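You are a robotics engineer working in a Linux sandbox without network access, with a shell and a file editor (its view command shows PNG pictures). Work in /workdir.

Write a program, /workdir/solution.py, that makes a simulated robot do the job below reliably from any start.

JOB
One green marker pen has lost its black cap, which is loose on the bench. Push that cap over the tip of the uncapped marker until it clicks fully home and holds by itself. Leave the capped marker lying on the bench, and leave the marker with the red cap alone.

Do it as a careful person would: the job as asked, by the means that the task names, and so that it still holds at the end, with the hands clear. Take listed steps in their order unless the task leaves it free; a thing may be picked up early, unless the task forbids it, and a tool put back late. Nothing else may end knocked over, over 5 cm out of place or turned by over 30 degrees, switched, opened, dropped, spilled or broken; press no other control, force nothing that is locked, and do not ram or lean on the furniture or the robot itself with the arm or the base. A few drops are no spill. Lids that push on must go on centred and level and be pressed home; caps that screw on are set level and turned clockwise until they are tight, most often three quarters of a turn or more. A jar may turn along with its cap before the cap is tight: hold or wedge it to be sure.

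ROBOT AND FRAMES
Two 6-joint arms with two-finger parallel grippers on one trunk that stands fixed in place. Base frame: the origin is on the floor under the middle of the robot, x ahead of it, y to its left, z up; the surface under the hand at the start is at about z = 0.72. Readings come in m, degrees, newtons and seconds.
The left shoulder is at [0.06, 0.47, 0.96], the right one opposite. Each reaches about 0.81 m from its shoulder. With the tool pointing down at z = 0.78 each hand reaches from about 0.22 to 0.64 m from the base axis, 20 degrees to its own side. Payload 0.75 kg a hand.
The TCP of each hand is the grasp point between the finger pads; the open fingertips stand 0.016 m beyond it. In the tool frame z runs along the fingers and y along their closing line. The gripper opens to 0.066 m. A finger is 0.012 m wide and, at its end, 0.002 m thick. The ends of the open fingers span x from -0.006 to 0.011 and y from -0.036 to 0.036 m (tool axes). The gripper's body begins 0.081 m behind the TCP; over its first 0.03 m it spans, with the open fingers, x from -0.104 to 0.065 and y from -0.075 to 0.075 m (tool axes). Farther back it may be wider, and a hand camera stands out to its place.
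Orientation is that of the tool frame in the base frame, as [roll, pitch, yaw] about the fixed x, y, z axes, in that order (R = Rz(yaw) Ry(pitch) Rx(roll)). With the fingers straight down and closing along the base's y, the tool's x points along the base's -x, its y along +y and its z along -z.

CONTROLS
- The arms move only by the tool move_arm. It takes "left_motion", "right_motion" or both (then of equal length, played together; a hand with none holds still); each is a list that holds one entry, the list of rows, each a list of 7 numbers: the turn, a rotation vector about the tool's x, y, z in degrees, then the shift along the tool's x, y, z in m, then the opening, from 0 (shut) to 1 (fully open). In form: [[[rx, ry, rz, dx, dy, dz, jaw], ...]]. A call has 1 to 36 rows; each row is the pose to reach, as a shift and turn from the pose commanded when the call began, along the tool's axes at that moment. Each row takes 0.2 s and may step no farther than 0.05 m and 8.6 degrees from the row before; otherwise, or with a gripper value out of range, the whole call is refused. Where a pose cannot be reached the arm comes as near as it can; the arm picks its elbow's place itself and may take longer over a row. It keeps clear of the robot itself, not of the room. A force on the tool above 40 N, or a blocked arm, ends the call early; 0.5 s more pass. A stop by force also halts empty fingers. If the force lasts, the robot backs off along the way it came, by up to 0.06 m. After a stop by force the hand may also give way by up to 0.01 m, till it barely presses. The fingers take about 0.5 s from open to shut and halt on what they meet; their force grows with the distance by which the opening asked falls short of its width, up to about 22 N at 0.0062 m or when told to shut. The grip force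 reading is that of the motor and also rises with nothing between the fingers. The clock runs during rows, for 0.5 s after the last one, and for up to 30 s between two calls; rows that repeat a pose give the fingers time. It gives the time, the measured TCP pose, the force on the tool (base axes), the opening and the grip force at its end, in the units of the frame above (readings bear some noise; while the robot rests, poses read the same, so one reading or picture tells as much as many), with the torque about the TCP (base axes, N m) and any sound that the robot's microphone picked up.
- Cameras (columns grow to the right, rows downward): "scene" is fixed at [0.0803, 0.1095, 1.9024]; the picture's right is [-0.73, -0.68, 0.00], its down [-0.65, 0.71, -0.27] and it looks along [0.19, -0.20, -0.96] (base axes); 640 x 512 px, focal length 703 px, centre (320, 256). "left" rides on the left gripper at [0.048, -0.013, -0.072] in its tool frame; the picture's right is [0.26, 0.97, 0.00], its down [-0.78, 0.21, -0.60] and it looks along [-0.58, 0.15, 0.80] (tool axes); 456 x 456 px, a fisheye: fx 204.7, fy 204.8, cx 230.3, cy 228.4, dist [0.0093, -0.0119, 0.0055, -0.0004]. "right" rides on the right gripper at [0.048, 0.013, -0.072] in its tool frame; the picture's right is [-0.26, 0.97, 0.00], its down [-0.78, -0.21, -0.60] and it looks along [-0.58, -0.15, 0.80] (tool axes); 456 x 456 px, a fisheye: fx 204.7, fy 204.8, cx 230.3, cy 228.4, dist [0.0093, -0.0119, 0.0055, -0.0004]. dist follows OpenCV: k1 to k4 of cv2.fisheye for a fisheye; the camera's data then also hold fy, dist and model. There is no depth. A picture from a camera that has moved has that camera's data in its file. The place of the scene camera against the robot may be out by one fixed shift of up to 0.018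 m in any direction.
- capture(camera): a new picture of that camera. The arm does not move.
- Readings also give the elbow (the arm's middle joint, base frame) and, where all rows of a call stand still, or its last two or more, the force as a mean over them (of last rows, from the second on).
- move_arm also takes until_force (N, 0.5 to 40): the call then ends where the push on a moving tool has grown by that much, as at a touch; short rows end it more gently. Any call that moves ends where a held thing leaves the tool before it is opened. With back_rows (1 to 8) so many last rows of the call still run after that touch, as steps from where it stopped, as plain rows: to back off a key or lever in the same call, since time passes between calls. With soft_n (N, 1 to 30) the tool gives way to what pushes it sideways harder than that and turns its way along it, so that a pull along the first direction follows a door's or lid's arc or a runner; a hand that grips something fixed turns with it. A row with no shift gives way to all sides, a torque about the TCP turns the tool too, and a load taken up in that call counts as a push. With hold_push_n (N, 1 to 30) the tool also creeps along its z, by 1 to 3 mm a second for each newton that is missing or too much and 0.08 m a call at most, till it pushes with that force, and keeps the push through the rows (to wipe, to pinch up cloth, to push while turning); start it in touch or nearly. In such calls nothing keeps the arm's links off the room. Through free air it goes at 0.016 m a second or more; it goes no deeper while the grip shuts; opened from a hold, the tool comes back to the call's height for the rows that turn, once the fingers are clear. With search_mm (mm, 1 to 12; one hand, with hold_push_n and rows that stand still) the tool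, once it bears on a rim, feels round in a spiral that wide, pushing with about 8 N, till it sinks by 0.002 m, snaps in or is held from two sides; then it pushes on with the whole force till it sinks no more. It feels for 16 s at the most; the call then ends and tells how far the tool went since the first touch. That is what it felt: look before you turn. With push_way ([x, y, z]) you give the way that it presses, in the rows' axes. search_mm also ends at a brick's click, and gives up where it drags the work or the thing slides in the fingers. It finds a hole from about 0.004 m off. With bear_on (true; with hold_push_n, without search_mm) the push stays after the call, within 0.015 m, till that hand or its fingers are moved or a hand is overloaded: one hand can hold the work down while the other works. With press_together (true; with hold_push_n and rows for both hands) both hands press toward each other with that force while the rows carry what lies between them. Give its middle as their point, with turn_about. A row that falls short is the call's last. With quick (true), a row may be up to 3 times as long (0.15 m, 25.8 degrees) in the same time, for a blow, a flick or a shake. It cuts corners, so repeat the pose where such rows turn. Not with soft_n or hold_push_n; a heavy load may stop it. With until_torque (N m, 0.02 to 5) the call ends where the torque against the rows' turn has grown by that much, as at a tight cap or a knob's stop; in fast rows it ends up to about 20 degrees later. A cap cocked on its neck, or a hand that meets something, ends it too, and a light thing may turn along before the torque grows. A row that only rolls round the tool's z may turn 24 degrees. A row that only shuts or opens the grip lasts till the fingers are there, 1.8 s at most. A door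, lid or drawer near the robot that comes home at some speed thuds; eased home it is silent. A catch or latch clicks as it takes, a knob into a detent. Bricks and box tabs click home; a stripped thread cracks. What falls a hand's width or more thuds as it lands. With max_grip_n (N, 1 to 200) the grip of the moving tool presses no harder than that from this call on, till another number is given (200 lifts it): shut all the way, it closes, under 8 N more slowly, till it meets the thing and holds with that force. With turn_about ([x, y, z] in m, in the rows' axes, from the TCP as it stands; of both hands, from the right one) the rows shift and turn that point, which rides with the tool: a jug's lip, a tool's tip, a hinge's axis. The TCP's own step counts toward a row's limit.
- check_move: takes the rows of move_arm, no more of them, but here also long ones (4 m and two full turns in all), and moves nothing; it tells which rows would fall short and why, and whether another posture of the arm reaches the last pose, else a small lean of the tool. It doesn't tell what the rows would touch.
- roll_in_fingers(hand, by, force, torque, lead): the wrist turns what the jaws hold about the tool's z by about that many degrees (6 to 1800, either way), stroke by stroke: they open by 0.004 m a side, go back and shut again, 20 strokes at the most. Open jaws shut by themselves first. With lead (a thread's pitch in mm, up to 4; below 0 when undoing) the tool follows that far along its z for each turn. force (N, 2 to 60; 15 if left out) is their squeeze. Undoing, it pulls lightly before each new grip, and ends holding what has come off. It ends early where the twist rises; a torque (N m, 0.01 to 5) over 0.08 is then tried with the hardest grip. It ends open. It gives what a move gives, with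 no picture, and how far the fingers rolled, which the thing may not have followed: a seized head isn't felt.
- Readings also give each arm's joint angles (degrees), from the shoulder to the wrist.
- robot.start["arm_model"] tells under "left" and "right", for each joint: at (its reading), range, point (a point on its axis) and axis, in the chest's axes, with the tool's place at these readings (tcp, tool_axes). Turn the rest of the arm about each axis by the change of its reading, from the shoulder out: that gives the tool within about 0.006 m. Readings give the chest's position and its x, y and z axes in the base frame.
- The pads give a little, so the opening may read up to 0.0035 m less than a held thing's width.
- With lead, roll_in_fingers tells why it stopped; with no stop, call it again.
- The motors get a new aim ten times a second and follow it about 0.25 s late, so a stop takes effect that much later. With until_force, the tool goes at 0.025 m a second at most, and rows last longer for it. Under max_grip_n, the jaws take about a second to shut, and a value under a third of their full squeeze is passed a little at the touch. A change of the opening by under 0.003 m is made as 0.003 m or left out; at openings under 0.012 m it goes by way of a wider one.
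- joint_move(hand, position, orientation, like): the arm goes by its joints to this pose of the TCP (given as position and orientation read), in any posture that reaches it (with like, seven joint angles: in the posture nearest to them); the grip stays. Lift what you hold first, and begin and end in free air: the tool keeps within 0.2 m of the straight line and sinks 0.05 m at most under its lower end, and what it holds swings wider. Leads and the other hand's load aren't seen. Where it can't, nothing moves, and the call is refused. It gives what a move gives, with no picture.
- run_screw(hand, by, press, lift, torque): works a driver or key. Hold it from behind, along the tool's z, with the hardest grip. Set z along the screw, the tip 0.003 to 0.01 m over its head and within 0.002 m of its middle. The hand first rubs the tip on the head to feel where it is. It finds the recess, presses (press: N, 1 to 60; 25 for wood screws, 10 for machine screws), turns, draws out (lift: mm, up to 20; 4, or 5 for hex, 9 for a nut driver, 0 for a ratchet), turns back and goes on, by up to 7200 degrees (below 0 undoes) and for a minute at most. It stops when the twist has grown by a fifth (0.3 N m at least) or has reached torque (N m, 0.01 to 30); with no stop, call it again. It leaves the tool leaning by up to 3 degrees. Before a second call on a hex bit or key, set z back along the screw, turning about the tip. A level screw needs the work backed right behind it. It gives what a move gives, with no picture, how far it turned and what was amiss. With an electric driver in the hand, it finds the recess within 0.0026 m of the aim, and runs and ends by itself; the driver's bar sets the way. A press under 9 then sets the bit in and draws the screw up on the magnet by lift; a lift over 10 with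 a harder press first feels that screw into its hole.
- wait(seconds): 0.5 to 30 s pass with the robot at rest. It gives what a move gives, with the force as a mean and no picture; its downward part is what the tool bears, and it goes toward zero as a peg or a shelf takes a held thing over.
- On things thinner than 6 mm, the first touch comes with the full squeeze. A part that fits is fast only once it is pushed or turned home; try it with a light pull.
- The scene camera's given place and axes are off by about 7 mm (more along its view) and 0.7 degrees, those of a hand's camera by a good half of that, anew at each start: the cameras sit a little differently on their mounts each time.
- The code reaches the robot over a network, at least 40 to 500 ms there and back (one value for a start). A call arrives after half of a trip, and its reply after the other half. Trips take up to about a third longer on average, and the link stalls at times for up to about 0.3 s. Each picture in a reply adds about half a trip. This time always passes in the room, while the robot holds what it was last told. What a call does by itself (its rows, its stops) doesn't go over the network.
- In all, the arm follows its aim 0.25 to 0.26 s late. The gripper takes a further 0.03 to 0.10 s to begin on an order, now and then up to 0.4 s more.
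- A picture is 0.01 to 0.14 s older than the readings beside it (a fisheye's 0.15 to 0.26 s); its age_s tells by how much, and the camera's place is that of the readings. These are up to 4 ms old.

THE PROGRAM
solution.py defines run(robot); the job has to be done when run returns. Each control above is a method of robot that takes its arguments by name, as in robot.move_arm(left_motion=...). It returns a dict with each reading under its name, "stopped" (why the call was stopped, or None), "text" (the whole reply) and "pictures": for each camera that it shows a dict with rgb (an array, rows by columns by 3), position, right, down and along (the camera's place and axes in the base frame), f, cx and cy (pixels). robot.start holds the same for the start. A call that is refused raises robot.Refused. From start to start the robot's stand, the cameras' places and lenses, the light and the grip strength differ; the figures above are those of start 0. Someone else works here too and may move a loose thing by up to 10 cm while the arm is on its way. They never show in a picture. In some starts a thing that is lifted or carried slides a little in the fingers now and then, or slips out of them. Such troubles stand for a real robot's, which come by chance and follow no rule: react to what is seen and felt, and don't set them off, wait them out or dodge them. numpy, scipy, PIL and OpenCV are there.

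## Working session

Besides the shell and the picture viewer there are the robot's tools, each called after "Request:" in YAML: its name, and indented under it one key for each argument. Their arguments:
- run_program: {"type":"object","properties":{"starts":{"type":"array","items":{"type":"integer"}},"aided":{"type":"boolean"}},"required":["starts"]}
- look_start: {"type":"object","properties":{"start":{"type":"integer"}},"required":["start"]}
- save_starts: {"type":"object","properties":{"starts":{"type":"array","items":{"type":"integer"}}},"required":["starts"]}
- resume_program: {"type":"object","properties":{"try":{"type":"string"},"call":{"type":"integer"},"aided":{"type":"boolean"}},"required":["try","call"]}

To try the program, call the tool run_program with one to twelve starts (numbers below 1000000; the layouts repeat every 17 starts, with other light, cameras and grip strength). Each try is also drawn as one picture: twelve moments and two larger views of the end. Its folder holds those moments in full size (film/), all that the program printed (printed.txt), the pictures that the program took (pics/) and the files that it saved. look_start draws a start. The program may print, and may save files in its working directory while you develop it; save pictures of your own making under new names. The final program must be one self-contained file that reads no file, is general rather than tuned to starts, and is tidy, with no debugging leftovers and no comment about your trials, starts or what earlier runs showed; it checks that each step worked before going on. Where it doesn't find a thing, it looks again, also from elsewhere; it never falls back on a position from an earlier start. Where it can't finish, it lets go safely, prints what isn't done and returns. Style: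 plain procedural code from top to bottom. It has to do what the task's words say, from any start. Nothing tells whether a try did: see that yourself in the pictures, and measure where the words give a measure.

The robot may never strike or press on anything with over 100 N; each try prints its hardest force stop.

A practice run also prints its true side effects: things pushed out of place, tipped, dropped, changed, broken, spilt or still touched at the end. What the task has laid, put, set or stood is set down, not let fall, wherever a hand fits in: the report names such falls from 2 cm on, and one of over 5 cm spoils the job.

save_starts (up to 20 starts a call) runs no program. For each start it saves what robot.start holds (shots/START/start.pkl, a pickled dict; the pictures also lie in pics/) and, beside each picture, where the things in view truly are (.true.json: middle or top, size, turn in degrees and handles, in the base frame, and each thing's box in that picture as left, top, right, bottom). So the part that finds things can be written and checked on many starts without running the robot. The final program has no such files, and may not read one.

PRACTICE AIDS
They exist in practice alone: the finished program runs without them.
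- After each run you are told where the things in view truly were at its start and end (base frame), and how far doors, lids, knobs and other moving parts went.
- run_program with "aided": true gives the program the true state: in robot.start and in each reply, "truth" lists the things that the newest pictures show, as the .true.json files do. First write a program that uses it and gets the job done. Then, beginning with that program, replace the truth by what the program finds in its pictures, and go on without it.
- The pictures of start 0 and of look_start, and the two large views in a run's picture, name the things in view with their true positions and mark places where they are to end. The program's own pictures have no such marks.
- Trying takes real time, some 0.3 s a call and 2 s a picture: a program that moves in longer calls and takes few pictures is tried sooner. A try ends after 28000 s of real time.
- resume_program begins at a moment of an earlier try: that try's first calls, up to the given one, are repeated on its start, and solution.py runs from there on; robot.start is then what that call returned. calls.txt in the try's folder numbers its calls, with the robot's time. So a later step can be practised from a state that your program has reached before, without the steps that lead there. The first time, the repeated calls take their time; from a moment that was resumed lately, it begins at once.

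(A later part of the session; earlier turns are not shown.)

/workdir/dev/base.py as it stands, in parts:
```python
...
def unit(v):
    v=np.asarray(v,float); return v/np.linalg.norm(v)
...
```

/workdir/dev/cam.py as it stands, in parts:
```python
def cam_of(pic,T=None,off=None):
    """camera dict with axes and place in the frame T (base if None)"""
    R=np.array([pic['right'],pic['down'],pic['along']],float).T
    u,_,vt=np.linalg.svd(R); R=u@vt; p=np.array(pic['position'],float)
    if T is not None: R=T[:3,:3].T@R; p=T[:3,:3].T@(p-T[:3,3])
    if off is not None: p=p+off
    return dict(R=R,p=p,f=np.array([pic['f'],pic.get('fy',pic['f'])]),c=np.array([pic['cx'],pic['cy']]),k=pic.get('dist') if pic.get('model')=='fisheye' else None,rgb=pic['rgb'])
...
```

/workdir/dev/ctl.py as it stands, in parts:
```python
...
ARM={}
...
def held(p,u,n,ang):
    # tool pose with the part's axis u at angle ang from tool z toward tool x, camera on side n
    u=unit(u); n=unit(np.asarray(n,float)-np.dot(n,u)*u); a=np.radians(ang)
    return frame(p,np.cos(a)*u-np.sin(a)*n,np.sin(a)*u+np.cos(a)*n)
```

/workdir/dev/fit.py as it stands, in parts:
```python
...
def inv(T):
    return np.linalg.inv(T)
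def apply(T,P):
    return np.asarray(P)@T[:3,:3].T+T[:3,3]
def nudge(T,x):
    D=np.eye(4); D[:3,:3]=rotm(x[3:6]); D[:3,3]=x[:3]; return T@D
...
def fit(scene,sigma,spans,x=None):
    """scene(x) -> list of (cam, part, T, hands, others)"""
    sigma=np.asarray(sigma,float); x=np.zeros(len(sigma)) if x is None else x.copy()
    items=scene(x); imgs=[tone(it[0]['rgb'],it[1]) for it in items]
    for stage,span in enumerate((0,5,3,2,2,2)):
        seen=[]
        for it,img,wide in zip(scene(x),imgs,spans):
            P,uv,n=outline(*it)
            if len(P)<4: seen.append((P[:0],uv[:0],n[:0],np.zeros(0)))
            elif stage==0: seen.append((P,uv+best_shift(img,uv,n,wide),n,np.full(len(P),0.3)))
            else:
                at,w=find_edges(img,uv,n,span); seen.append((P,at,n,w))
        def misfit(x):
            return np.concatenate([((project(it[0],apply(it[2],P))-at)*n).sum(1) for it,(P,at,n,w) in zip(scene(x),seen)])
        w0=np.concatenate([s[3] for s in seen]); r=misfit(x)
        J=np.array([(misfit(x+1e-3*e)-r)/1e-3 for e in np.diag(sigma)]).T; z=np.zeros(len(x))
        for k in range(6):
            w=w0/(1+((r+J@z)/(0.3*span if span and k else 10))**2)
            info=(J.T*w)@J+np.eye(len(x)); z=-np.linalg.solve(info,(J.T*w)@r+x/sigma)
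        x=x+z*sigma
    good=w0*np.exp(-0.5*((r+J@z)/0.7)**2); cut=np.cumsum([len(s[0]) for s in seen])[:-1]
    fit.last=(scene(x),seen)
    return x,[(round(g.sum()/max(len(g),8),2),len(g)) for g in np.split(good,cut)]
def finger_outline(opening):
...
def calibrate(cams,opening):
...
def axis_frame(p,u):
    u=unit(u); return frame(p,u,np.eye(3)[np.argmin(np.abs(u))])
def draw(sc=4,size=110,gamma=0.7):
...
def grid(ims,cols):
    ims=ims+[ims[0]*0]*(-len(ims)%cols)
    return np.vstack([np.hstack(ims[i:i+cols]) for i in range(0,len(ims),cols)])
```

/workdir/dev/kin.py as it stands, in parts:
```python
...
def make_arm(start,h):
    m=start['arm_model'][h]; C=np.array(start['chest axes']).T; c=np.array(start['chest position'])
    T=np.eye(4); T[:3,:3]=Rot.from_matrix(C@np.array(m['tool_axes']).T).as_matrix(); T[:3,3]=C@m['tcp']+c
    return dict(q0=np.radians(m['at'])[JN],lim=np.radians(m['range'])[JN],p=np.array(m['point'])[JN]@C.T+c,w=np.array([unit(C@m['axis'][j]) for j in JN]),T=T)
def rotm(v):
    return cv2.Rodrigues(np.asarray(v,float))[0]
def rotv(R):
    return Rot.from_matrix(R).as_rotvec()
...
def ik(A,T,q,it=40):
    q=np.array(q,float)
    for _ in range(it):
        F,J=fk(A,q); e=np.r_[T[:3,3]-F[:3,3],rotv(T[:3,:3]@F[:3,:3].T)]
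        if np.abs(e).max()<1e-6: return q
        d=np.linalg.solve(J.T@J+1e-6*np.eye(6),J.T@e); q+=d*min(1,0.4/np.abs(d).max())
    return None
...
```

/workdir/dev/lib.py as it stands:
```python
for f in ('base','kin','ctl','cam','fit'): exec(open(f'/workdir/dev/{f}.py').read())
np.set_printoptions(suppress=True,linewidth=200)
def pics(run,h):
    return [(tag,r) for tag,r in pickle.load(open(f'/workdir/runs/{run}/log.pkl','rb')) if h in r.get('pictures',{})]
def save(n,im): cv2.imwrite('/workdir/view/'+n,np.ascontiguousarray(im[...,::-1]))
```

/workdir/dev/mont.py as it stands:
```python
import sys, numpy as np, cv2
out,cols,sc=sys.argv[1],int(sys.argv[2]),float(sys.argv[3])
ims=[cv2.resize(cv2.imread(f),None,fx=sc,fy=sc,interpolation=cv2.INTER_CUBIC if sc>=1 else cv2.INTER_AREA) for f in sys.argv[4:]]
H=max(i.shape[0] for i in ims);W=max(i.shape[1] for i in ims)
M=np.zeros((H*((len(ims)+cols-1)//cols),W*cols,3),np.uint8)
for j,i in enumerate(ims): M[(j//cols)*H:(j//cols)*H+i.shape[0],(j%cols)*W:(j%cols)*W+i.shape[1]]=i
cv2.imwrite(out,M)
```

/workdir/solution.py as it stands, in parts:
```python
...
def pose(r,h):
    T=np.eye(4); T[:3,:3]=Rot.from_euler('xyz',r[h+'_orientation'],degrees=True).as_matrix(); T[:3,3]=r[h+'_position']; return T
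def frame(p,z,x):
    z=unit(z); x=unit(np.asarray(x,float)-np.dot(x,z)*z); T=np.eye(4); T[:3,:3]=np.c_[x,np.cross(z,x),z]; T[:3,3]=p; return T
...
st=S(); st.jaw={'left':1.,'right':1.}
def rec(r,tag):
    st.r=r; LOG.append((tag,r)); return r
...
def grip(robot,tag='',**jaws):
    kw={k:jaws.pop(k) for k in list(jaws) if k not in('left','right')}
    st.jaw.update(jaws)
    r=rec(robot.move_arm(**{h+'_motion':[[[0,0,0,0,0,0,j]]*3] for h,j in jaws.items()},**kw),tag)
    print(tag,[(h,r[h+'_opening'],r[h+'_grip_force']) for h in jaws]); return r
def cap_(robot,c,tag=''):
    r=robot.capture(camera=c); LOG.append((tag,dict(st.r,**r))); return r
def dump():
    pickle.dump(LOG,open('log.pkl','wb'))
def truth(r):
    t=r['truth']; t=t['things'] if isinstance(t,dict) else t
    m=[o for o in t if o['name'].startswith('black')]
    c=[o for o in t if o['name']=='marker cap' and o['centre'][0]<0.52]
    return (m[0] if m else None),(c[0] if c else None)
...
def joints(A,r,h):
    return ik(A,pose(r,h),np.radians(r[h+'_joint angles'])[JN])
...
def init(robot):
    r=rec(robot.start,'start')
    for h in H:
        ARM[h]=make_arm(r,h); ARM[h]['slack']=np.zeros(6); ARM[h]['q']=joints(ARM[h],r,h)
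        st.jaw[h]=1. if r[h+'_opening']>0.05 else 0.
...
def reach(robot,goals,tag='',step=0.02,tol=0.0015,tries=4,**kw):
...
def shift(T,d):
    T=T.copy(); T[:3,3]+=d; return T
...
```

View /workdir/view/m.png

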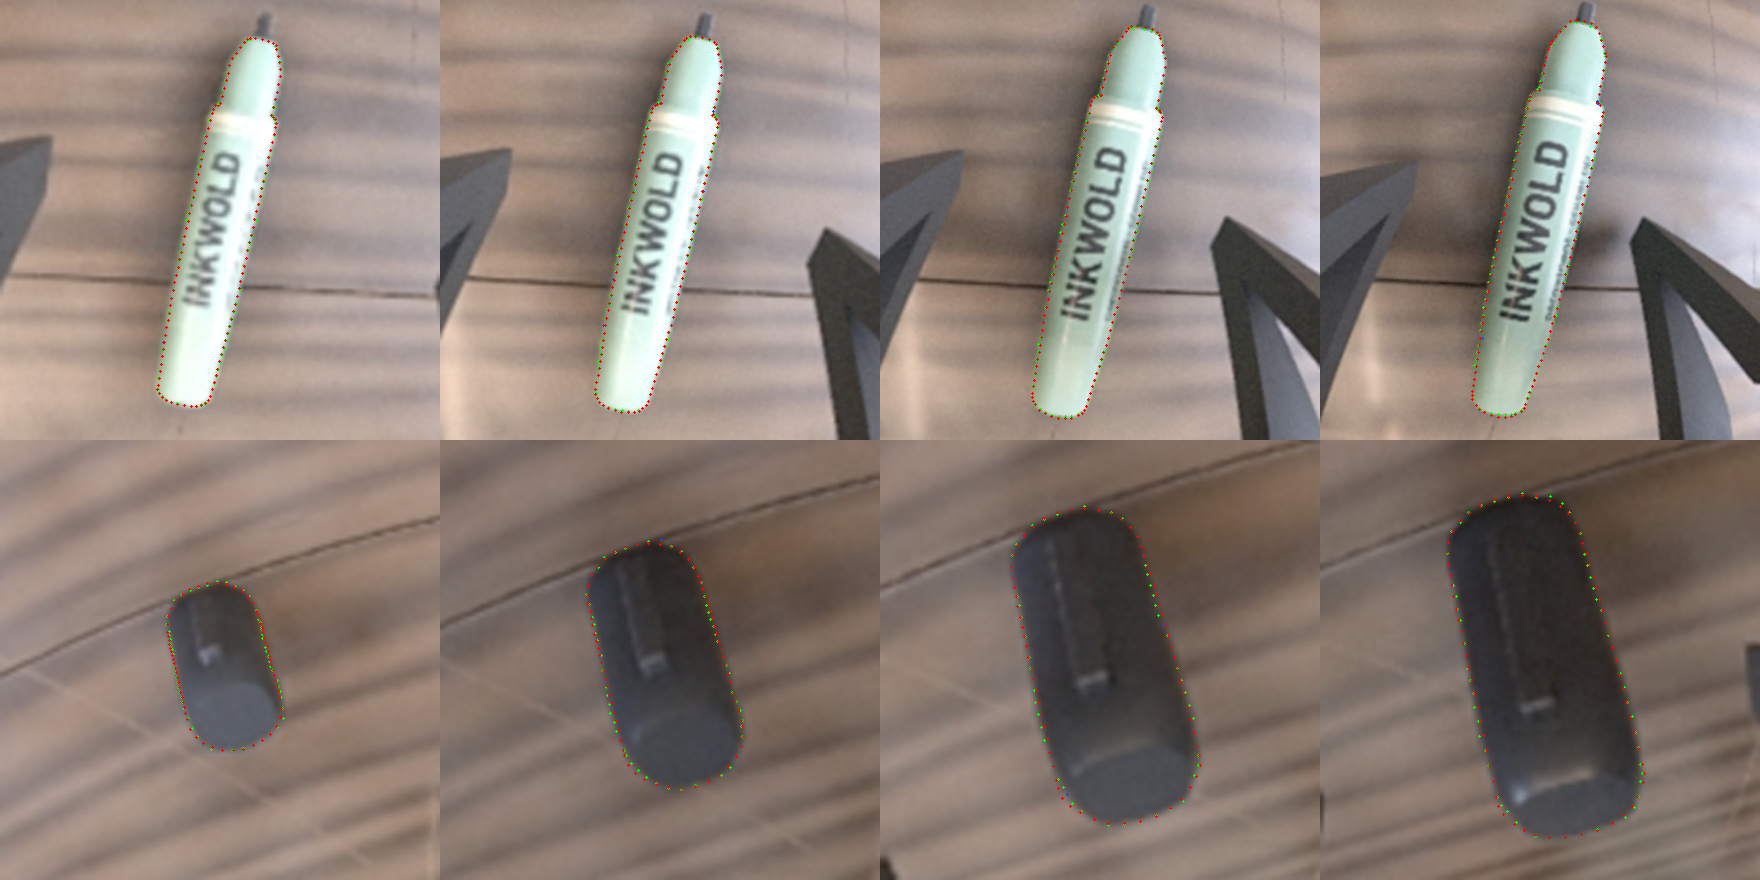

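```bash
cd /workdir; cat > dev/t.py <<'EOF'
exec(open('dev/lib.py').read())
r=pickle.load(open('shots/1/start.pkl','rb'))
for h in H: ARM[h]=make_arm(r,h)
def allik(h,T):
    out=[]
    for q5 in(60,-60):
      for q4 in(0,90,-90):
        for q6 in (-120,0,120):
            q=ik(ARM[h],T,np.radians([45,30,90,q4,q5,q6]))
            if q is None: continue
            q=(q+np.pi)%(2*np.pi)-np.pi
            if (q>ARM[h]['lim'][:,0]).all() and (q<ARM[h]['lim'][:,1]).all() and not any(np.abs(q-o).max()<0.01 for o in out): out.append(q)
    return [np.round(np.degrees(q)).astype(int).tolist() for q in out if q[4]>0]
for az in(-120,-90,-60):
 for b in (15,):
  for sg in(1,-1):
    u=np.array([np.cos(np.radians(az))*np.cos(np.radians(b)),np.sin(np.radians(az))*np.cos(np.radians(b)),np.sin(np.radians(b))]); up=unit([0,0,1]-u[2]*u); p=np.array([0.35,0,0.785])
    L=held(p-0.03*u,u,rotm(u*sg*np.radians(40))@up,70); R=held(p+0.035*u,-u,rotm(-u*sg*np.radians(40))@up,25)
    print(az,b,sg,'Lcam',np.round(apply(L,[0.048,0,-0.072])-p,2),allik('left',L),allik('right',R))
EOF
python3 dev/t.py
```

```text
-120 15 1 Lcam [-0.03  0.05  0.06] [[50, 39, 110, 139, 26, -27]] [[49, 36, 116, 132, 34, 73]]
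-120 15 -1 Lcam [ 0.06 -0.    0.06] [] [[66, 36, 117, -140, 33, -69]]
-90 15 1 Lcam [-0.05  0.03  0.06] [[63, 38, 113, -138, 28, -76]] [[39, 44, 96, 81, 53, 97]]
-90 15 -1 Lcam [0.05 0.03 0.06] [[39, 58, 67, 54, 76, 107]] [[50, 36, 116, 145, 32, -29]]
-60 15 1 Lcam [-0.06 -0.    0.06] [[74, 44, 99, -83, 46, -101]] [[37, 60, 62, 56, 82, 105]]
-60 15 -1 Lcam [0.03 0.05 0.06] [[42, 45, 97, 79, 48, 102]] [[39, 43, 98, 87, 48, 1]]
```

```bash
cd /workdir; cat > dev/e4a.py <<'EOF'
OFF={}
def look(robot,h,tag=''):
    r=cap_(robot,h,tag)
    return cam_of(r['pictures'][h],pose(st.r,h),OFF[h])
def in_tool(part,ang):
    a=np.radians(ang); u=np.array([np.sin(a),0,np.cos(a)])
    p=np.array([0.0025,0,0.009])+0.032*u if part=='marker' else np.array([0.0025,0,0.016])+0.022*u
    return frame(p,u,[np.cos(a),0,-np.sin(a)])
def tool_for(p,u,n,G):
    return frame(p,u,n)@inv(G)
def setup(robot,s=None):
    np.set_printoptions(suppress=True,linewidth=200,precision=4)
    init(robot)
def mate_frames(site,az,b,roll):
    az,b=np.radians([az,b]); u=np.array([np.cos(az)*np.cos(b),np.sin(az)*np.cos(b),np.sin(b)]); up=unit([0,0,1]-u[2]*u)
    return frame(site,u,rotm(u*np.radians(roll[0]))@up),frame(site,-u,rotm(u*np.radians(roll[1]))@up)
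def pick_both(robot):
    m,c=truth(st.r)
    for h in H:
        OFF[h],q=calibrate([cam_of(st.r['pictures'][h],pose(st.r,h))],0.066); print(h,OFF[h],q)
    ax=unit([0.17,1,0])
    W={'left':axis_frame(m['centre']+0.0305*ax,ax),'right':axis_frame(np.array(c['centre'])-[0,0,0.024],[0,0,-1])}
    G={'left':in_tool('marker',70),'right':in_tool('cap',25)}; part={'left':'marker','right':'cap'}
    def goal(h):
        if h=='left': return tool_for(W[h][:3,3],W[h][:3,2]*[1,1,0],[0,0,1],G[h])
        return tool_for(W[h][:3,3],[0,0,-1],[0,-1,0],G[h])
    for hgt in(0.08,0.035,0.012,0):
        reach(robot,{h:shift(goal(h),[0,0,hgt]) for h in H},'h%.3f'%hgt,step=0.02 if hgt>0.05 else 0.008,tol=0.002,tries=3)
        for h in H:
            cam=look(robot,h,'h%.3f'%hgt); Th=pose(st.r,h); T=inv(Th)@W[h]
            x,q=fit(lambda x:[(cam,part[h],nudge(T,np.r_[x,0]),[(np.eye(4),0.066)],())],[0.01]*3+[0.08]*2,[25])
            T=nudge(T,np.r_[x,0]); W[h]=Th@T; print('  seen',h,q,W[h][:3,3],W[h][:3,2],(T[:3,3]-G[h][:3,3])*1e3)
    grip(robot,'shut',left=0.,right=0.); print(truth(st.r))
    for h in H: look(robot,h,'shut')
    reach(robot,{h:shift(pose(st.r,h),[0,0,0.035]) for h in H},'lift',step=0.008,tries=1)
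    for h in H: look(robot,h,'lift')
    print(truth(st.r))
    M,C=mate_frames(np.array([0.335,0,0.785]),-65,15,(-40,40))
    u=M[:3,2]
    reach(robot,{'right':shift(C,0.10*u)@inv(G['right'])},'away',tries=1)
    reach(robot,{'left':M@inv(G['left'])},'mate',tries=3)
    reach(robot,{'right':shift(C,0.045*u)@inv(G['right'])},'mate',tries=3)
    for h in H: look(robot,h,'mate')
    cap_(robot,'scene'); print(truth(st.r))
EOF
cat > dev/e4.py <<'EOF'
def run(robot):
    setup(robot)
    try: pick_both(robot)
    finally: dump()
EOF
cat dev/{base,kin,ctl,cam,fit,e4a,e4}.py > solution.py
```

```text
(no output)
```

Request:
run_program:
  starts: [1]
  aided: true

```text
start 1: the program ran to its end; ended at 51 s after 33 calls; force stops 0; side effects: marker/cap tipped; marker was pushed out of place; marker is still touched; marker/cap is still touched; picture: runs/005_start1/film.png
truly, at the start (base frame, m): black-ink marker pen middle [0.359, 0.161, 0.73], turned -53.0 degrees; marker cap middle [0.35, -0.08, 0.744], turned -90.0 degrees; rubber stamp middle [0.515, 0.1, 0.759], turned -82.0 degrees; contents card middle [0.505, 0.23, 0.72], turned -86.0 degrees; ink pad middle [0.525, -0.01, 0.726], turned -90.0 degrees; contents card middle [0.56, -0.15, 0.72], turned -104.0 degrees; red-ink marker pen middle [0.535, -0.252, 0.73], turned 168.0 degrees; ink pad lid middle [0.597, -0.01, 0.732], turned to 170.0 degrees (shut 0.0, open 175.0); marker cap middle [0.587, -0.263, 0.731], turned 168.0 degrees; label roll middle [0.63, 0.3, 0.771], turned -90.0 degrees; first bench drawer middle [0.416, 0.167, 0.589], slid to 0.0 (shut 0.0, open 0.32); print button middle [0.738, 0.175, 0.808], slid to -0.0 (shut 0.0, open 0.003); second bench drawer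 middle [0.416, -0.27, 0.589], slid to 0.0 (shut 0.0, open 0.32); printer switch middle [0.74, 0.268, 0.809], turned to -10.0 degrees (shut -10.0, open 10.0); polythene sleeve middle [0.56, -0.4, 0.72], its own corners [[0.461, -0.335, 0.72], [0.469, -0.475, 0.72], [0.658, -0.465, 0.72], [0.651, -0.325, 0.72]], 100% lying open
truly, at the end (base frame, m): black-ink marker pen middle [0.323, 0.025, 0.776], turned 52.0 degrees; marker cap middle [0.379, -0.057, 0.811], turned -169.0 degrees; ink pad middle [0.525, -0.01, 0.726], turned -90.0 degrees; rubber stamp middle [0.515, 0.1, 0.759], turned -82.0 degrees; contents card middle [0.56, -0.15, 0.72], turned -104.0 degrees; ink pad lid middle [0.597, -0.01, 0.732], turned to 170.0 degrees (shut 0.0, open 175.0); red-ink marker pen middle [0.535, -0.252, 0.73], turned 168.0 degrees; first bench drawer middle [0.416, 0.167, 0.589], slid to 0.0 (shut 0.0, open 0.32); contents card middle [0.505, 0.23, 0.72], turned -86.0 degrees; second bench drawer middle [0.416, -0.27, 0.589], slid to 0.0 (shut 0.0, open 0.32); label roll middle [0.63, 0.3, 0.771], turned -90.0 degrees; postal scale middle [0.78, -0.02, 0.729], turned -88.0 degrees; print button middle [0.738, 0.175, 0.808], slid to -0.0 (shut 0.0, open 0.003)
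truly, parts that move: ink pad lid turns from 0 (shut) to 175 (open) degrees: 170 at the start, 170 to 170 on the way, 170 at the end; first bench drawer slides from 0 (shut) to 320 (open) mm: 0 at the start, 0 to 0 on the way, 0 at the end; print button slides from 0 (shut) to 3 (open) mm: -0 at the start, -0 to -0 on the way, -0 at the end; second bench drawer slides from 0 (shut) to 320 (open) mm: 0 at the start, 0 to 0 on the way, 0 at the end; printer switch turns from -10 (shut) to 10 (open) degrees: -10 at the start, -10 to -10 on the way, -10 at the end; postal scale tare button slides from 0 (shut) to 2 (open) mm: -0 at the start, -0 to -0 on the way, -0 at the end
2  0.7153] [ 0.0534  0.0043 -0.9986] [ 3.2446  1.8045 10.2496]
h0.000 left t 20.6 err [-0.4  1.  -0.1] [-0.1 -0.2 -0.1] dq [-0.   -0.26  0.56 -0.17 -0.5   0.11] F [3.2, -3.3, 4.8] 
h0.000 right t 20.6 err [1.4 1.  0.6] [ 0.  -0.3  0.3] dq [ 0.01  0.07 -0.35 -0.43  0.08  0.11] F [-6.2, -7.6, 5.8] 
  seen left [(np.float64(0.79), 119)] [0.3682 0.1904 0.7329] [0.1708 0.9841 0.0481] [-1.0085  0.2242 -1.1393]
  seen right [(np.float64(0.8), 67)] [ 0.3469 -0.0854  0.715 ] [ 0.0528  0.0238 -0.9983] [0.586  2.0899 0.7528]
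shut [('left', 0.0184, 33.4), ('right', 0.02, 32.9)]
({'name': 'black-ink marker pen', 'centre': [0.359, 0.161, 0.73], 'size': [0.02, 0.02, 0.123], 'yaw': -178.0, 'tilt': 90, 'foot_top_z': [0.72, 0.74]}, {'name': 'marker cap', 'centre': [0.355, -0.079, 0.744], 'size': [0.021, 0.021, 0.048], 'yaw': -95.0, 'tilt': 0, 'foot_top_z': [0.72, 0.768]})
lift left t 27.2 err [-1.7 -0.5 -1.5] [ 0.2  0.6 -0.1] dq [ 0.06  0.36 -0.34  0.45  0.45 -0.4 ] F [9.8, -12.7, -9.7] 
lift right t 27.2 err [0.4 0.6 1. ] [-0.3 -0.  -0.1] dq [ 0.13 -0.03 -0.34 -1.    0.3   1.17] F [0.8, 1.5, -8.5] 
({'name': 'black-ink marker pen', 'centre': [0.358, 0.161, 0.763], 'size': [0.02, 0.02, 0.123], 'yaw': -16.0, 'tilt': 90, 'foot_top_z': [0.754, 0.773]}, {'name': 'marker cap', 'centre': [0.354, -0.079, 0.78], 'size': [0.021, 0.021, 0.048], 'yaw': -95.0, 'tilt': 0, 'foot_top_z': [0.756, 0.804]})
away right t 34.2 err [-2.3 -0.8 -1.3] [0.5 0.5 0.2] dq [-0.16  0.29  0.28  0.38  0.71 -0.47] F [1.3, 1.4, 4.5] 
mate left t 42.4 err [-7.8  2.5 -3.7] [-1.  -7.9 -9.7] dq [ 0.78 -0.03 -0.92 -5.06  0.43 -7.62] F [3.3, -2.8, 4.1] 
mate left t 44.1 err [ 1.7 -0.6 -0.1] [-0.2  0.1  0.1] dq [-0.14  0.26 -0.34  0.18  0.18 -0.09] F [1.7, -3.1, 4.9] 
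mate left t 45.2 err [-0.1  1.8 -1.1] [0.3 0.3 0.2] dq [-0.14 -0.    0.21 -0.16 -0.01  0.32] F [12.2, -9.3, -11.0] 
mate right t 46.8 err [2.5 0.3 1.2] [-0.1 -0.5  0. ] dq [-0.07 -0.1  -0.34 -0.34 -0.29  0.08] F [-8.0, -7.5, 5.6] 
mate right t 47.9 err [-1.1  0.9 -0.8] [-0.1 -0.1 -0.2] dq [ 0.28 -0.03  0.26  0.67 -0.38 -0.45] F [3.1, 1.0, 2.9] 
mate right t 49.0 err [0.6 0.6 0.6] [-0.1 -0.   0.4] dq [-0.04  0.08 -0.48 -0.85  0.19  0.62] F [-10.3, -4.3, 5.0] 
({'name': 'black-ink marker pen', 'centre': [0.323, 0.025, 0.776], 'size': [0.02, 0.02, 0.123], 'yaw': 52.0, 'tilt': 70, 'foot_top_z': [0.742, 0.809]}, {'name': 'marker cap', 'centre': [0.378, -0.057, 0.81], 'size': [0.021, 0.021, 0.048], 'yaw': -169.0, 'tilt': 80, 'foot_top_z': [0.792, 0.829]})
```

```bash
cd /workdir; P=runs/005_start1/pics; python3 dev/mont.py view/m.png 3 1.2 $(ls $P/*left.png | tail -3) $(ls $P/*right.png | tail -3); tail -8 runs/005_start1/calls.txt | cut -c1-100; grep -E "seen|^left|^right" runs/005_start1/printed.txt
```

```text
26 44.1 s move_arm
27 45.2 s move_arm
28 46.8 s move_arm
29 47.9 s move_arm
30 49.0 s move_arm
31 49.5 s capture
32 50.1 s capture
33 50.8 s capture
left [-0.0009 -0.0038  0.0009] 0.883038830841916
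right [ 0.0076 -0.0007 -0.0073] 0.9088291932506323
  seen left [(np.float64(0.9), 117)] [0.3699 0.1923 0.7311] [0.1715 0.9841 0.046 ] [-25.3863   4.2803  75.4693]
  seen right [(np.float64(0.91), 69)] [ 0.3528 -0.0895  0.7163] [ 0.0546 -0.0335 -0.9979] [43.8013 -4.4544 70.7452]
  seen left [(np.float64(0.9), 119)] [0.3687 0.1913 0.7324] [0.1704 0.9837 0.057 ] [-13.4899  -0.7137  29.7454]
  seen right [(np.float64(0.88), 67)] [ 0.3487 -0.0876  0.7149] [ 0.0494 -0.0292 -0.9984] [14.4122  4.3141 33.8306]
  seen left [(np.float64(0.81), 123)] [0.3685 0.1908 0.7323] [0.171  0.984  0.0496] [-3.6252 -0.3118 10.2155]
  seen right [(np.float64(0.85), 67)] [ 0.3474 -0.0862  0.7153] [ 0.0534  0.0043 -0.9986] [ 3.2446  1.8045 10.2496]
  seen left [(np.float64(0.79), 119)] [0.3682 0.1904 0.7329] [0.1708 0.9841 0.0481] [-1.0085  0.2242 -1.1393]
  seen right [(np.float64(0.8), 67)] [ 0.3469 -0.0854  0.715 ] [ 0.0528  0.0238 -0.9983] [0.586  2.0899 0.7528]
```

View /workdir/view/m.png

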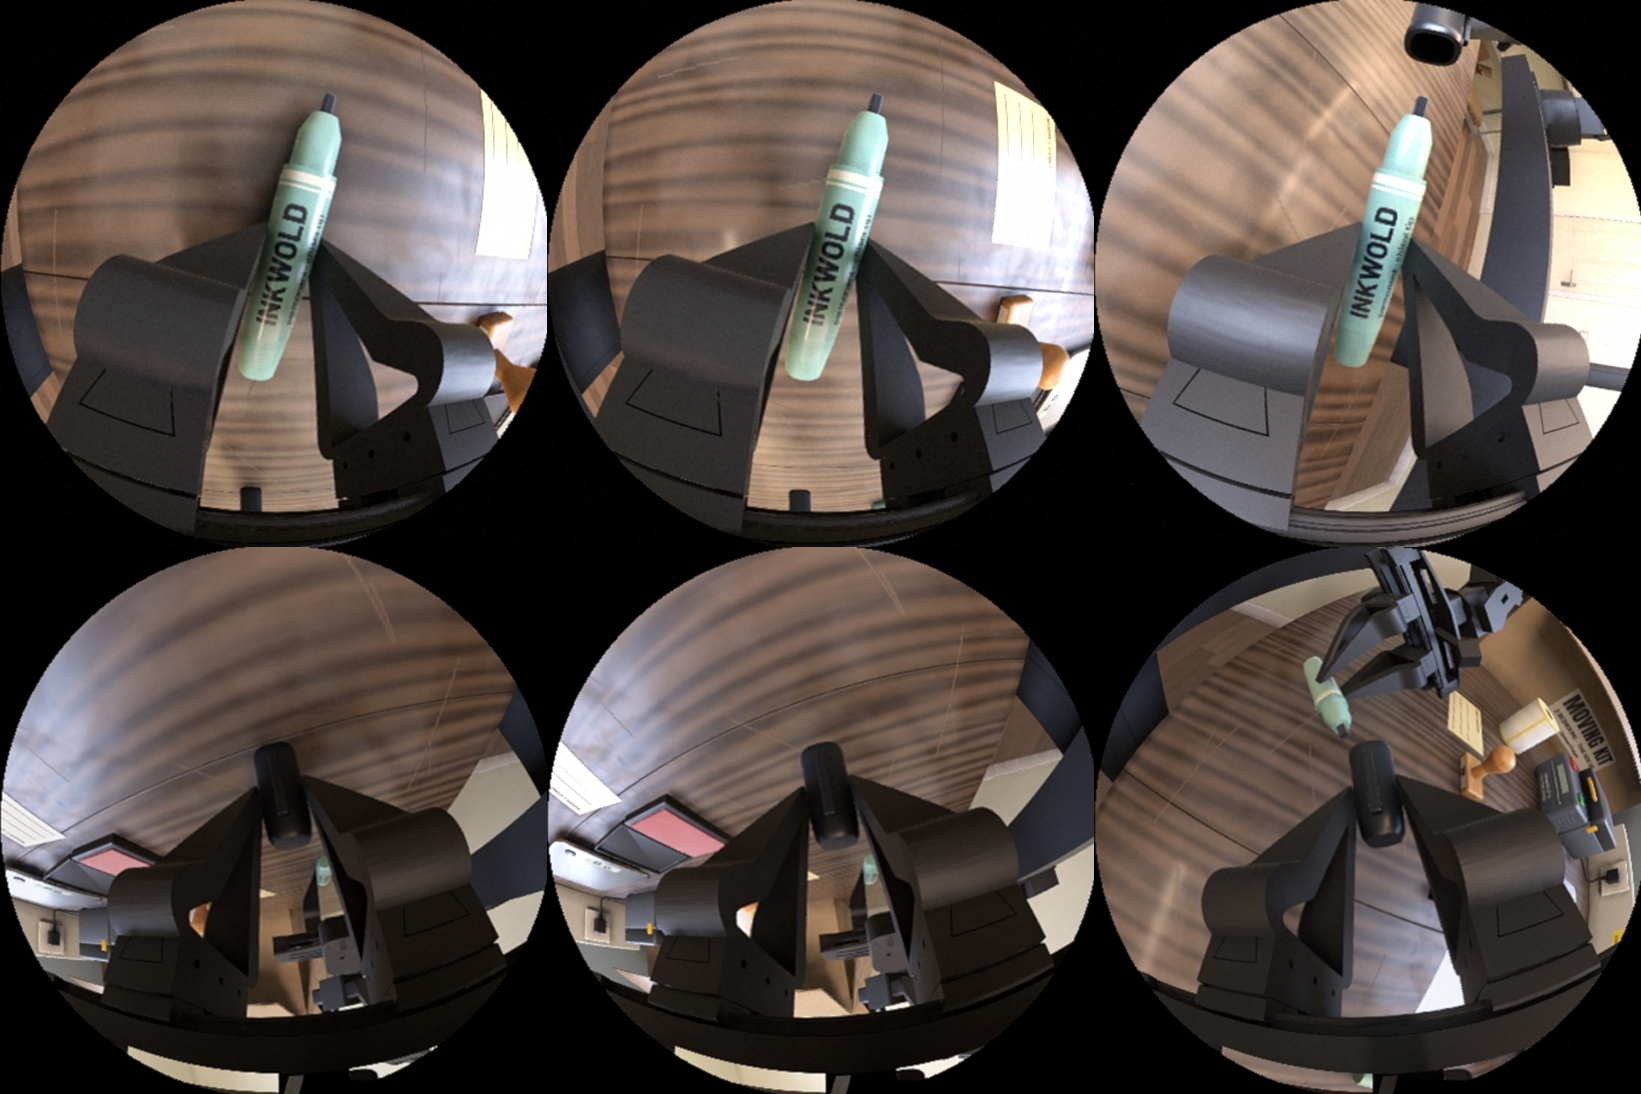

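```bash
cd /workdir; cat >> dev/fit.py <<'EOF'
FLIP=np.diag([1.,-1,-1,1])
def pair_fit(cams,M0,C0,X0,op,spans=(5,20,20,5),sm=(0.003,0.06),sx=(0.008,0.07)):
    I=np.eye(4)
    def poses(x):
        return nudge(M0,np.r_[x[:5],0]),nudge(C0,np.r_[x[5:10],0]),nudge(X0@C0,x[10:])@inv(C0)
    def scene(x):
        M,C,X=poses(x); Y=inv(X); hl=[(I,op[0]),(X,op[1])]; hr=[(Y,op[0]),(I,op[1])]
        return [(cams[0],'marker',M,hl,[('cap',X@C)]),(cams[0],'cap',X@C,hl,[('marker',M)]),
                (cams[1],'marker',Y@M,hr,[('cap',C)]),(cams[1],'cap',C,hr,[('marker',Y@M)])]
    one=[sm[0]]*3+[sm[1]]*2
    x,q=fit(scene,one+one+[sx[0]]*3+[sx[1]]*3,spans)
    return (*poses(x),q)
EOF
sed -i 's/return x,\[(round(g.sum()\/max(len(g),8),2),len(g))/return x,[(round(float(g.sum()\/max(len(g),8)),2),len(g))/' dev/fit.py
sed -i "s/'cam','fit'):/'cam','fit','e4a'):/" dev/lib.py
cat > dev/t.py <<'EOF'
exec(open('dev/lib.py').read())
np.set_printoptions(precision=3)
OFF.update(left=np.array([-0.0009,-0.0038,0.0009]),right=np.array([0.0076,-0.0007,-0.0073]))
ims=[];G={'left':in_tool('marker',70),'right':in_tool('cap',25)};cams=[];Ts=[]
for h,part in [('left','marker'),('right','cap')]:
    T=G[h]
    for tag,r in pics('005_start1',h)[-4:]:
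        Th=pose(r,h); cam=cam_of(r['pictures'][h],Th,OFF[h]); o=r[h+'_opening']
        x,q=fit(lambda x:[(cam,part,nudge(T,np.r_[x,0]),[(np.eye(4),o)],())],[0.005]*3+[0.1]*2,[10])
        T=nudge(T,np.r_[x,0]); D=inv(G[h])@T
        print(tag,o,q,D[:3,3]*1e3,np.degrees(rotv(D[:3,:3])))
        if tag in('shut','mate'): ims+=draw()
    cams.append(cam);Ts.append(T)
X0=inv(pose(r,'left'))@pose(r,'right')
M,C,X,q=pair_fit(cams,*Ts,X0,[r['left_opening'],r['right_opening']],spans=(5,30,30,5))
ims+=draw();print(q)
for D in (inv(G['left'])@M,inv(G['right'])@C,inv(X0)@X,inv(M)@X@C@FLIP): print(D[:3,3]*1e3,np.degrees(rotv(D[:3,:3])))
save('m.png',grid(ims,4))
EOF
python3 dev/t.py
```

```text
h0.000 0.066 [(0.78, 119)] [ 0.677  0.29  -1.435] [ 0.112  2.846 -0.   ]
shut 0.0184 [(0.83, 79)] [ 0.901  0.684 -1.556] [0.034 2.65  0.002]
lift 0.0184 [(0.79, 84)] [ 1.228  1.12  -1.406] [0.049 2.632 0.001]
mate 0.0184 [(0.94, 80)] [-2.543  0.262 -2.348] [ 0.344  7.668 -0.003]
h0.000 0.066 [(0.77, 67)] [0.095 2.141 0.974] [ 2.741 -1.391 -0.   ]
shut 0.02 [(0.86, 39)] [-0.86  -1.753  1.616] [2.266 3.633 0.114]
lift 0.02 [(0.88, 38)] [-0.696 -1.959  1.121] [2.087 6.453 0.176]
mate 0.0199 [(0.89, 39)] [-1.595  0.767  2.617] [0.836 6.124 0.24 ]
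[(0.93, 80), (0.82, 26), (0.84, 96), (0.84, 41)]
[-2.387  0.226 -2.398] [ 0.403  7.871 -0.007]
[-1.728  0.81   2.168] [0.937 2.888 0.212]
[-0.035  6.586 -2.955] [-4.63  -1.209  3.8  ]
[ 6.683 -2.699 51.469] [ -8.434 -10.578  78.339]
```

View /workdir/view/m.png

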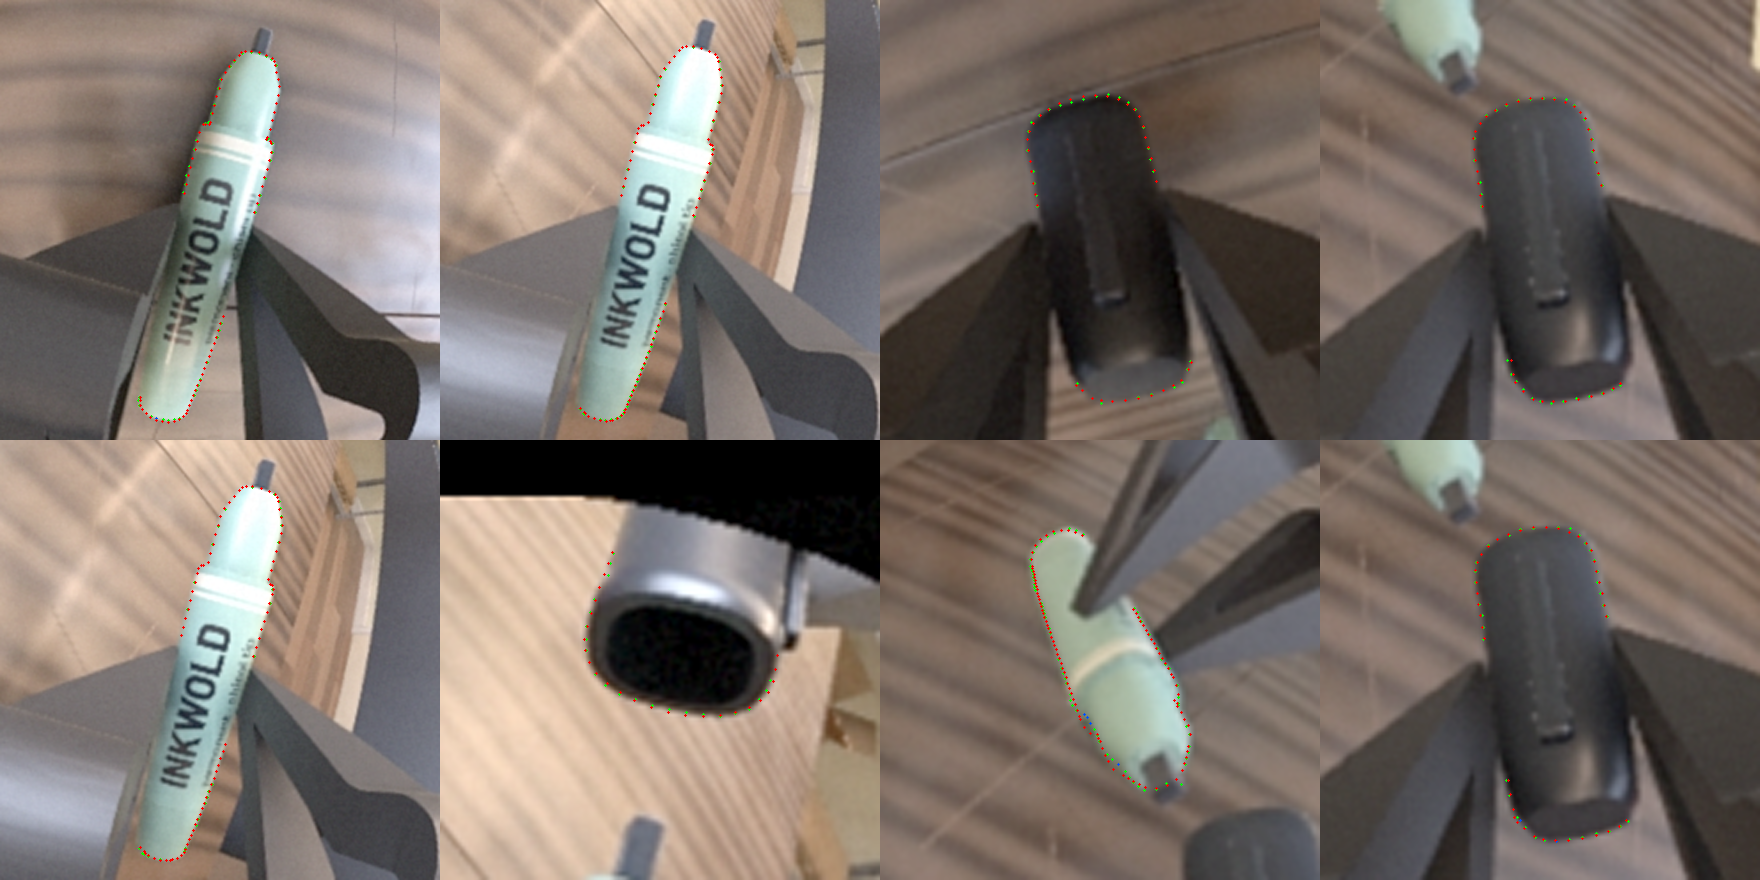

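```bash
cd /workdir; cat > dev/e5a.py <<'EOF'
def resume(robot,run):
    np.set_printoptions(suppress=True,linewidth=200,precision=2)
    s=pickle.load(open(f'/workdir/runs/{run}/log.pkl','rb'))[0][1]
    r=rec(robot.wait(seconds=0.5),'start'); r['arm_model']=s['arm_model']
    for h in H:
        ARM[h]=make_arm(s,h); ARM[h]['slack']=np.zeros(6); ARM[h]['q']=joints(ARM[h],r,h); st.jaw[h]=0.
        OFF[h],q=calibrate([cam_of(s['pictures'][h],pose(s,h))],0.066)
    st.M=in_tool('marker',70); st.C=in_tool('cap',25); st.E=np.eye(4)
def measure(robot,wide=8,tag='m'):
    cams=[look(robot,h,tag) for h in H]; Xr=inv(pose(st.r,'left'))@pose(st.r,'right')
    st.M,st.C,st.X,q=pair_fit(cams,st.M,st.C,Xr@st.E,[st.r[h+'_opening'] for h in H],spans=(8,wide,wide,8))
    st.E=inv(Xr)@st.X; D=inv(st.M)@st.X@st.C@FLIP
    a=inv(in_tool('marker',70))@st.M; b=inv(in_tool('cap',25))@st.C
    print('  REL',D[:3,3]*1e3,np.degrees(D[:2,2]),'roll %.0f'%np.degrees(np.arctan2(D[1,0],D[0,0])),[x[0] for x in q],'M',a[:3,3]*1e3,np.degrees(a[:2,2]),'C',b[:3,3]*1e3,np.degrees(b[:2,2]))
    st.ims+=draw(3)
    return D
def target(d,roll=90):
    X=nudge(st.M,np.r_[0,0,d,0,0,np.radians(roll)])@FLIP@inv(st.C)
    return pose(st.r,'right')@inv(st.X)@X
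st.ims=[]
EOF
cat > dev/e5.py <<'EOF'
def run(robot):
    resume(robot,'005_start1')
    try:
        measure(robot,30)
        for d in(0.042,0.034,0.026,0.018,0.010,0.004,-0.002):
            r=reach(robot,{'right':target(d)},'d%.3f'%d,step=0.004,tries=3 if d>0.02 else 1,tol=0.0012)
            print('   L F',r['left_force'],[ (k,v) for k,v in r.items() if 'sound' in k or 'hear' in k])
            measure(robot)
        print(r['text'])
    finally:
        dump(); cv2.imwrite('fits.png',grid(st.ims,8)[...,::-1])
EOF
cat dev/{base,kin,ctl,cam,fit,e4a,e5a,e5}.py > solution.py
```

```text
(no output)
```

Request:
resume_program:
  try: "005_start1"
  call: 30
  aided: true

```text
start 1: the program ran to its end; ended at 78 s after 28 calls; force stops 0; side effects: marker/cap tipped; marker was pushed out of place; marker is still touched; marker/cap is still touched; picture: runs/006_start1/film.png
truly, at the start (base frame, m): black-ink marker pen middle [0.359, 0.161, 0.73], turned -53.0 degrees; marker cap middle [0.35, -0.08, 0.744], turned -90.0 degrees; rubber stamp middle [0.515, 0.1, 0.759], turned -82.0 degrees; contents card middle [0.505, 0.23, 0.72], turned -86.0 degrees; ink pad middle [0.525, -0.01, 0.726], turned -90.0 degrees; contents card middle [0.56, -0.15, 0.72], turned -104.0 degrees; red-ink marker pen middle [0.535, -0.252, 0.73], turned 168.0 degrees; ink pad lid middle [0.597, -0.01, 0.732], turned to 170.0 degrees (shut 0.0, open 175.0); marker cap middle [0.587, -0.263, 0.731], turned 168.0 degrees; label roll middle [0.63, 0.3, 0.771], turned -90.0 degrees; first bench drawer middle [0.416, 0.167, 0.589], slid to 0.0 (shut 0.0, open 0.32); print button middle [0.738, 0.175, 0.808], slid to -0.0 (shut 0.0, open 0.003); second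 bench drawer middle [0.416, -0.27, 0.589], slid to 0.0 (shut 0.0, open 0.32); printer switch middle [0.74, 0.268, 0.809], turned to -10.0 degrees (shut -10.0, open 10.0); polythene sleeve middle [0.56, -0.4, 0.72], its own corners [[0.461, -0.335, 0.72], [0.469, -0.475, 0.72], [0.658, -0.465, 0.72], [0.651, -0.325, 0.72]], 100% lying open
truly, at the end (base frame, m): black-ink marker pen middle [0.324, 0.027, 0.778], turned 52.0 degrees; marker cap middle [0.351, -0.016, 0.796], turned -167.0 degrees; ink pad middle [0.525, -0.01, 0.726], turned -90.0 degrees; rubber stamp middle [0.515, 0.1, 0.759], turned -82.0 degrees; first bench drawer middle [0.416, 0.167, 0.589], slid to 0.0 (shut 0.0, open 0.32); contents card middle [0.56, -0.15, 0.72], turned -104.0 degrees; ink pad lid middle [0.597, -0.01, 0.732], turned to 170.0 degrees (shut 0.0, open 175.0); contents card middle [0.505, 0.23, 0.72], turned -86.0 degrees; red-ink marker pen middle [0.535, -0.252, 0.73], turned 168.0 degrees; second bench drawer middle [0.416, -0.27, 0.589], slid to 0.0 (shut 0.0, open 0.32); label roll middle [0.63, 0.3, 0.771], turned -90.0 degrees; polythene sleeve middle [0.56, -0.4, 0.72], its own corners [[0.461, -0.335, 0.72], [0.469, -0.475, 0.72], [0.658, -0.465, 0.72], [0.651, -0.325, 0.72]], 100% lying open; print button middle [0.738, 0.175, 0.808], slid to -0.0 (shut 0.0, open 0.003); postal scale middle [0.78, -0.02, 0.729], turned -88.0 degrees
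truly, parts that move: ink pad lid turns from 0 (shut) to 175 (open) degrees: 170 at the start, 170 to 170 on the way, 170 at the end; first bench drawer slides from 0 (shut) to 320 (open) mm: 0 at the start, 0 to 0 on the way, 0 at the end; print button slides from 0 (shut) to 3 (open) mm: -0 at the start, -0 to -0 on the way, -0 at the end; second bench drawer slides from 0 (shut) to 320 (open) mm: 0 at the start, 0 to 0 on the way, 0 at the end; printer switch turns from -10 (shut) to 10 (open) degrees: -10 at the start, -10 to -10 on the way, -10 at the end
1.6 err [-0.9  0.3 -0.2] [-0.1 -0.1  0.1] dq [ 0.13 -0.06  0.12  0.08 -0.14 -0.14] F [11.1, 7.8, -9.3] 
   L F [5.1, -4.6, -7.6] []
  REL [-2.09  0.25 32.46] [-0.11 -0.23] roll 90 [0.94, 0.75, 0.87, 0.81] M [-2.17  0.18 -1.91] [ 7.56 -0.35] C [-1.02 -0.2   1.97] [ 3.12 -0.98]
d0.026 right t 64.4 err [ 1.1 -0.2  0.3] [ 0.1  0.3 -0.3] dq [-0.15  0.08 -0.11  0.14  0.16  0.17] F [-8.7, -8.7, 6.1] 
   L F [4.1, -3.5, -7.1] []
  REL [ 0.39 -1.41 26.21] [-0.13  0.1 ] roll 90 [0.93, 0.73, 0.87, 0.87] M [-2.7   0.27 -2.24] [ 7.43 -0.27] C [-1.67 -0.02  2.18] [ 3.01 -1.18]
d0.018 right t 67.3 err [ 0.7  0.5 -0.1] [-0.1 -0.   0.3] dq [-0.03  0.14 -0.4  -0.62  0.12  0.43] F [-5.6, -7.1, 5.8] 
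   L F [3.8, -2.4, -7.5] []
  REL [-0.69 -0.77 17.84] [ 0.13 -0.11] roll 90 [0.92, 0.74, 0.87, 0.9] M [-3.18  0.05 -1.96] [ 7.08 -0.39] C [-2.12  0.29  2.16] [ 2.89 -1.11]
d0.010 right t 70.2 err [ 2.5 -1.7  1. ] [-0.2 -0.2 -0.1] dq [-0.28 -0.19 -0.1  -0.68 -0.1   0.49] F [-7.3, -10.8, 7.1] 
   L F [4.8, -2.1, -6.6] []
  REL [-0.46 -0.15 13.06] [0.2  0.39] roll 90 [0.9, 0.67, 0.84, 0.89] M [-3.08 -0.15 -1.7 ] [ 7.09 -0.36] C [-1.64  0.    2.9 ] [ 2.97 -1.02]
d0.004 right t 73.2 err [1.9 0.1 0.7] [ 0.2 -0.5 -0.4] dq [-0.02 -0.12  0.2   0.93 -0.45 -0.95] F [-3.8, -8.7, 7.8] 
   L F [3.9, 0.4, -5.9] []
  REL [-0.48 -0.14  4.87] [-0.67  0.3 ] roll 90 [0.91, 0.64, 0.83, 0.85] M [-3.22  0.12 -1.99] [ 7.07 -0.37] C [-1.37  0.11  3.87] [ 3.19 -0.83]
d-0.002 right t 76.1 err [ 0.6 -1.8 -0.1] [ 0.1  0.1 -0. ] dq [-0.29 -0.03  0.22  0.2   0.28 -0.39] F [-7.4, -14.3, 9.3] 
   L F [4.0, 1.9, -6.8] []
  REL [-0.43 -0.33  1.43] [ 0.22 -0.25] roll 90 [0.89, 0.65, 0.84, 0.88] M [-3.48  0.03 -1.97] [ 6.75 -0.3 ] C [-1.87  0.25  2.27] [ 3.12 -0.9 ]
time_s: 76.1
left_position: [0.3238, 0.0399, 0.7836]
left_orientation: [134.8, -29.3, -50.4]
left_force: [4.0, 1.9, -6.8]
left_ft_torque: [-0.05, 0.28, 0.01]
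left_opening: 0.0184
left_grip_force: 32.9
left_joint angles: [41.1, 42.8, 0.0, 98.2, 74.5, 51.7, 101.7]
left_elbow: [0.247, 0.3071, 1.1399]
right_position: [0.3415, -0.032, 0.7972]
right_orientation: [133.7, -22.0, 169.0]
right_force: [-7.4, -14.3, 9.3]
right_ft_torque: [0.19, 0.18, 0.09]
right_opening: 0.0199
right_grip_force: 33.1
right_joint angles: [43.2, 38.0, 0.0, 103.5, 84.6, 39.5, -6.9]
right_elbow: [0.2291, -0.3109, 1.1601]
right joints allow a turn about the tool's z of: [180.0, -170.0]
chest position: [0.0, -0.0001, 0.9601]
chest axes: [[1.0, 0.0, 0.0], [0.0, 1.0, 0.0], [0.0, 0.0, 1.0]]
```

```bash
cd /workdir; grep -E "REL|^d" runs/006_start1/printed.txt | head -9; python3 -c "
import cv2;i=cv2.imread('runs/006_start1/fits.png');cv2.imwrite('view/m.png',cv2.resize(i,None,fx=0.7,fy=0.7,interpolation=cv2.INTER_AREA))"; tail -4 runs/006_start1/calls.txt
```

```text
  REL [ 6.88 -3.24 51.58] [-11.63   0.72] roll 80 [0.94, 0.85, 0.85, 0.87] M [-1.73  0.07 -1.89] [ 7.75 -0.37] C [-1.86  0.28  1.58] [ 1.37 -1.47]
d0.042 right t 53.9 err [ 2.1 -0.9 -1.3] [ 0.3  0.2 -0.3] dq [-0.32  0.35 -0.12  0.5   0.23 -0.46] F [-2.5, -4.0, -3.8] 
d0.042 right t 55.1 err [-1.6 -0.2 -4.4] [-0.7  0.2 -0. ] dq [ 0.25  0.36  0.   -0.36 -0.48  0.46] F [10.8, 7.2, -8.0] 
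d0.042 right t 56.4 err [-2.  -1.  -1.5] [-0.   0.3  0.1] dq [ 0.    0.06  0.34  0.18  0.14 -0.2 ] F [9.1, 9.0, -9.3] 
  REL [-3.56  1.58 40.11] [-0.23 -2.39] roll 90 [0.94, 0.79, 0.83, 0.85] M [-2.34 -0.08 -1.87] [ 7.65 -0.43] C [-1.39  0.2   1.76] [ 3.12 -1.05]
d0.034 right t 59.2 err [ 0.8 -0.9 -0.2] [ 0.1  0.2 -0.3] dq [-0.18  0.02  0.1   0.24  0.07 -0.09] F [11.5, 7.6, -9.5] 
d0.034 right t 60.4 err [1.4 0.7 0.9] [ 0.  -0.1 -0.1] dq [-0.02 -0.   -0.27 -0.17 -0.05  0.23] F [-0.9, -0.7, -8.1] 
d0.034 right t 61.6 err [-0.9  0.3 -0.2] [-0.1 -0.1  0.1] dq [ 0.13 -0.06  0.12  0.08 -0.14 -0.14] F [11.1, 7.8, -9.3] 
  REL [-2.09  0.25 32.46] [-0.11 -0.23] roll 90 [0.94, 0.75, 0.87, 0.81] M [-2.17  0.18 -1.91] [ 7.56 -0.35] C [-1.02 -0.2   1.97] [ 3.12 -0.98]
55 74.4 s capture
56 76.1 s move_arm
57 76.5 s capture
58 77.1 s capture
```

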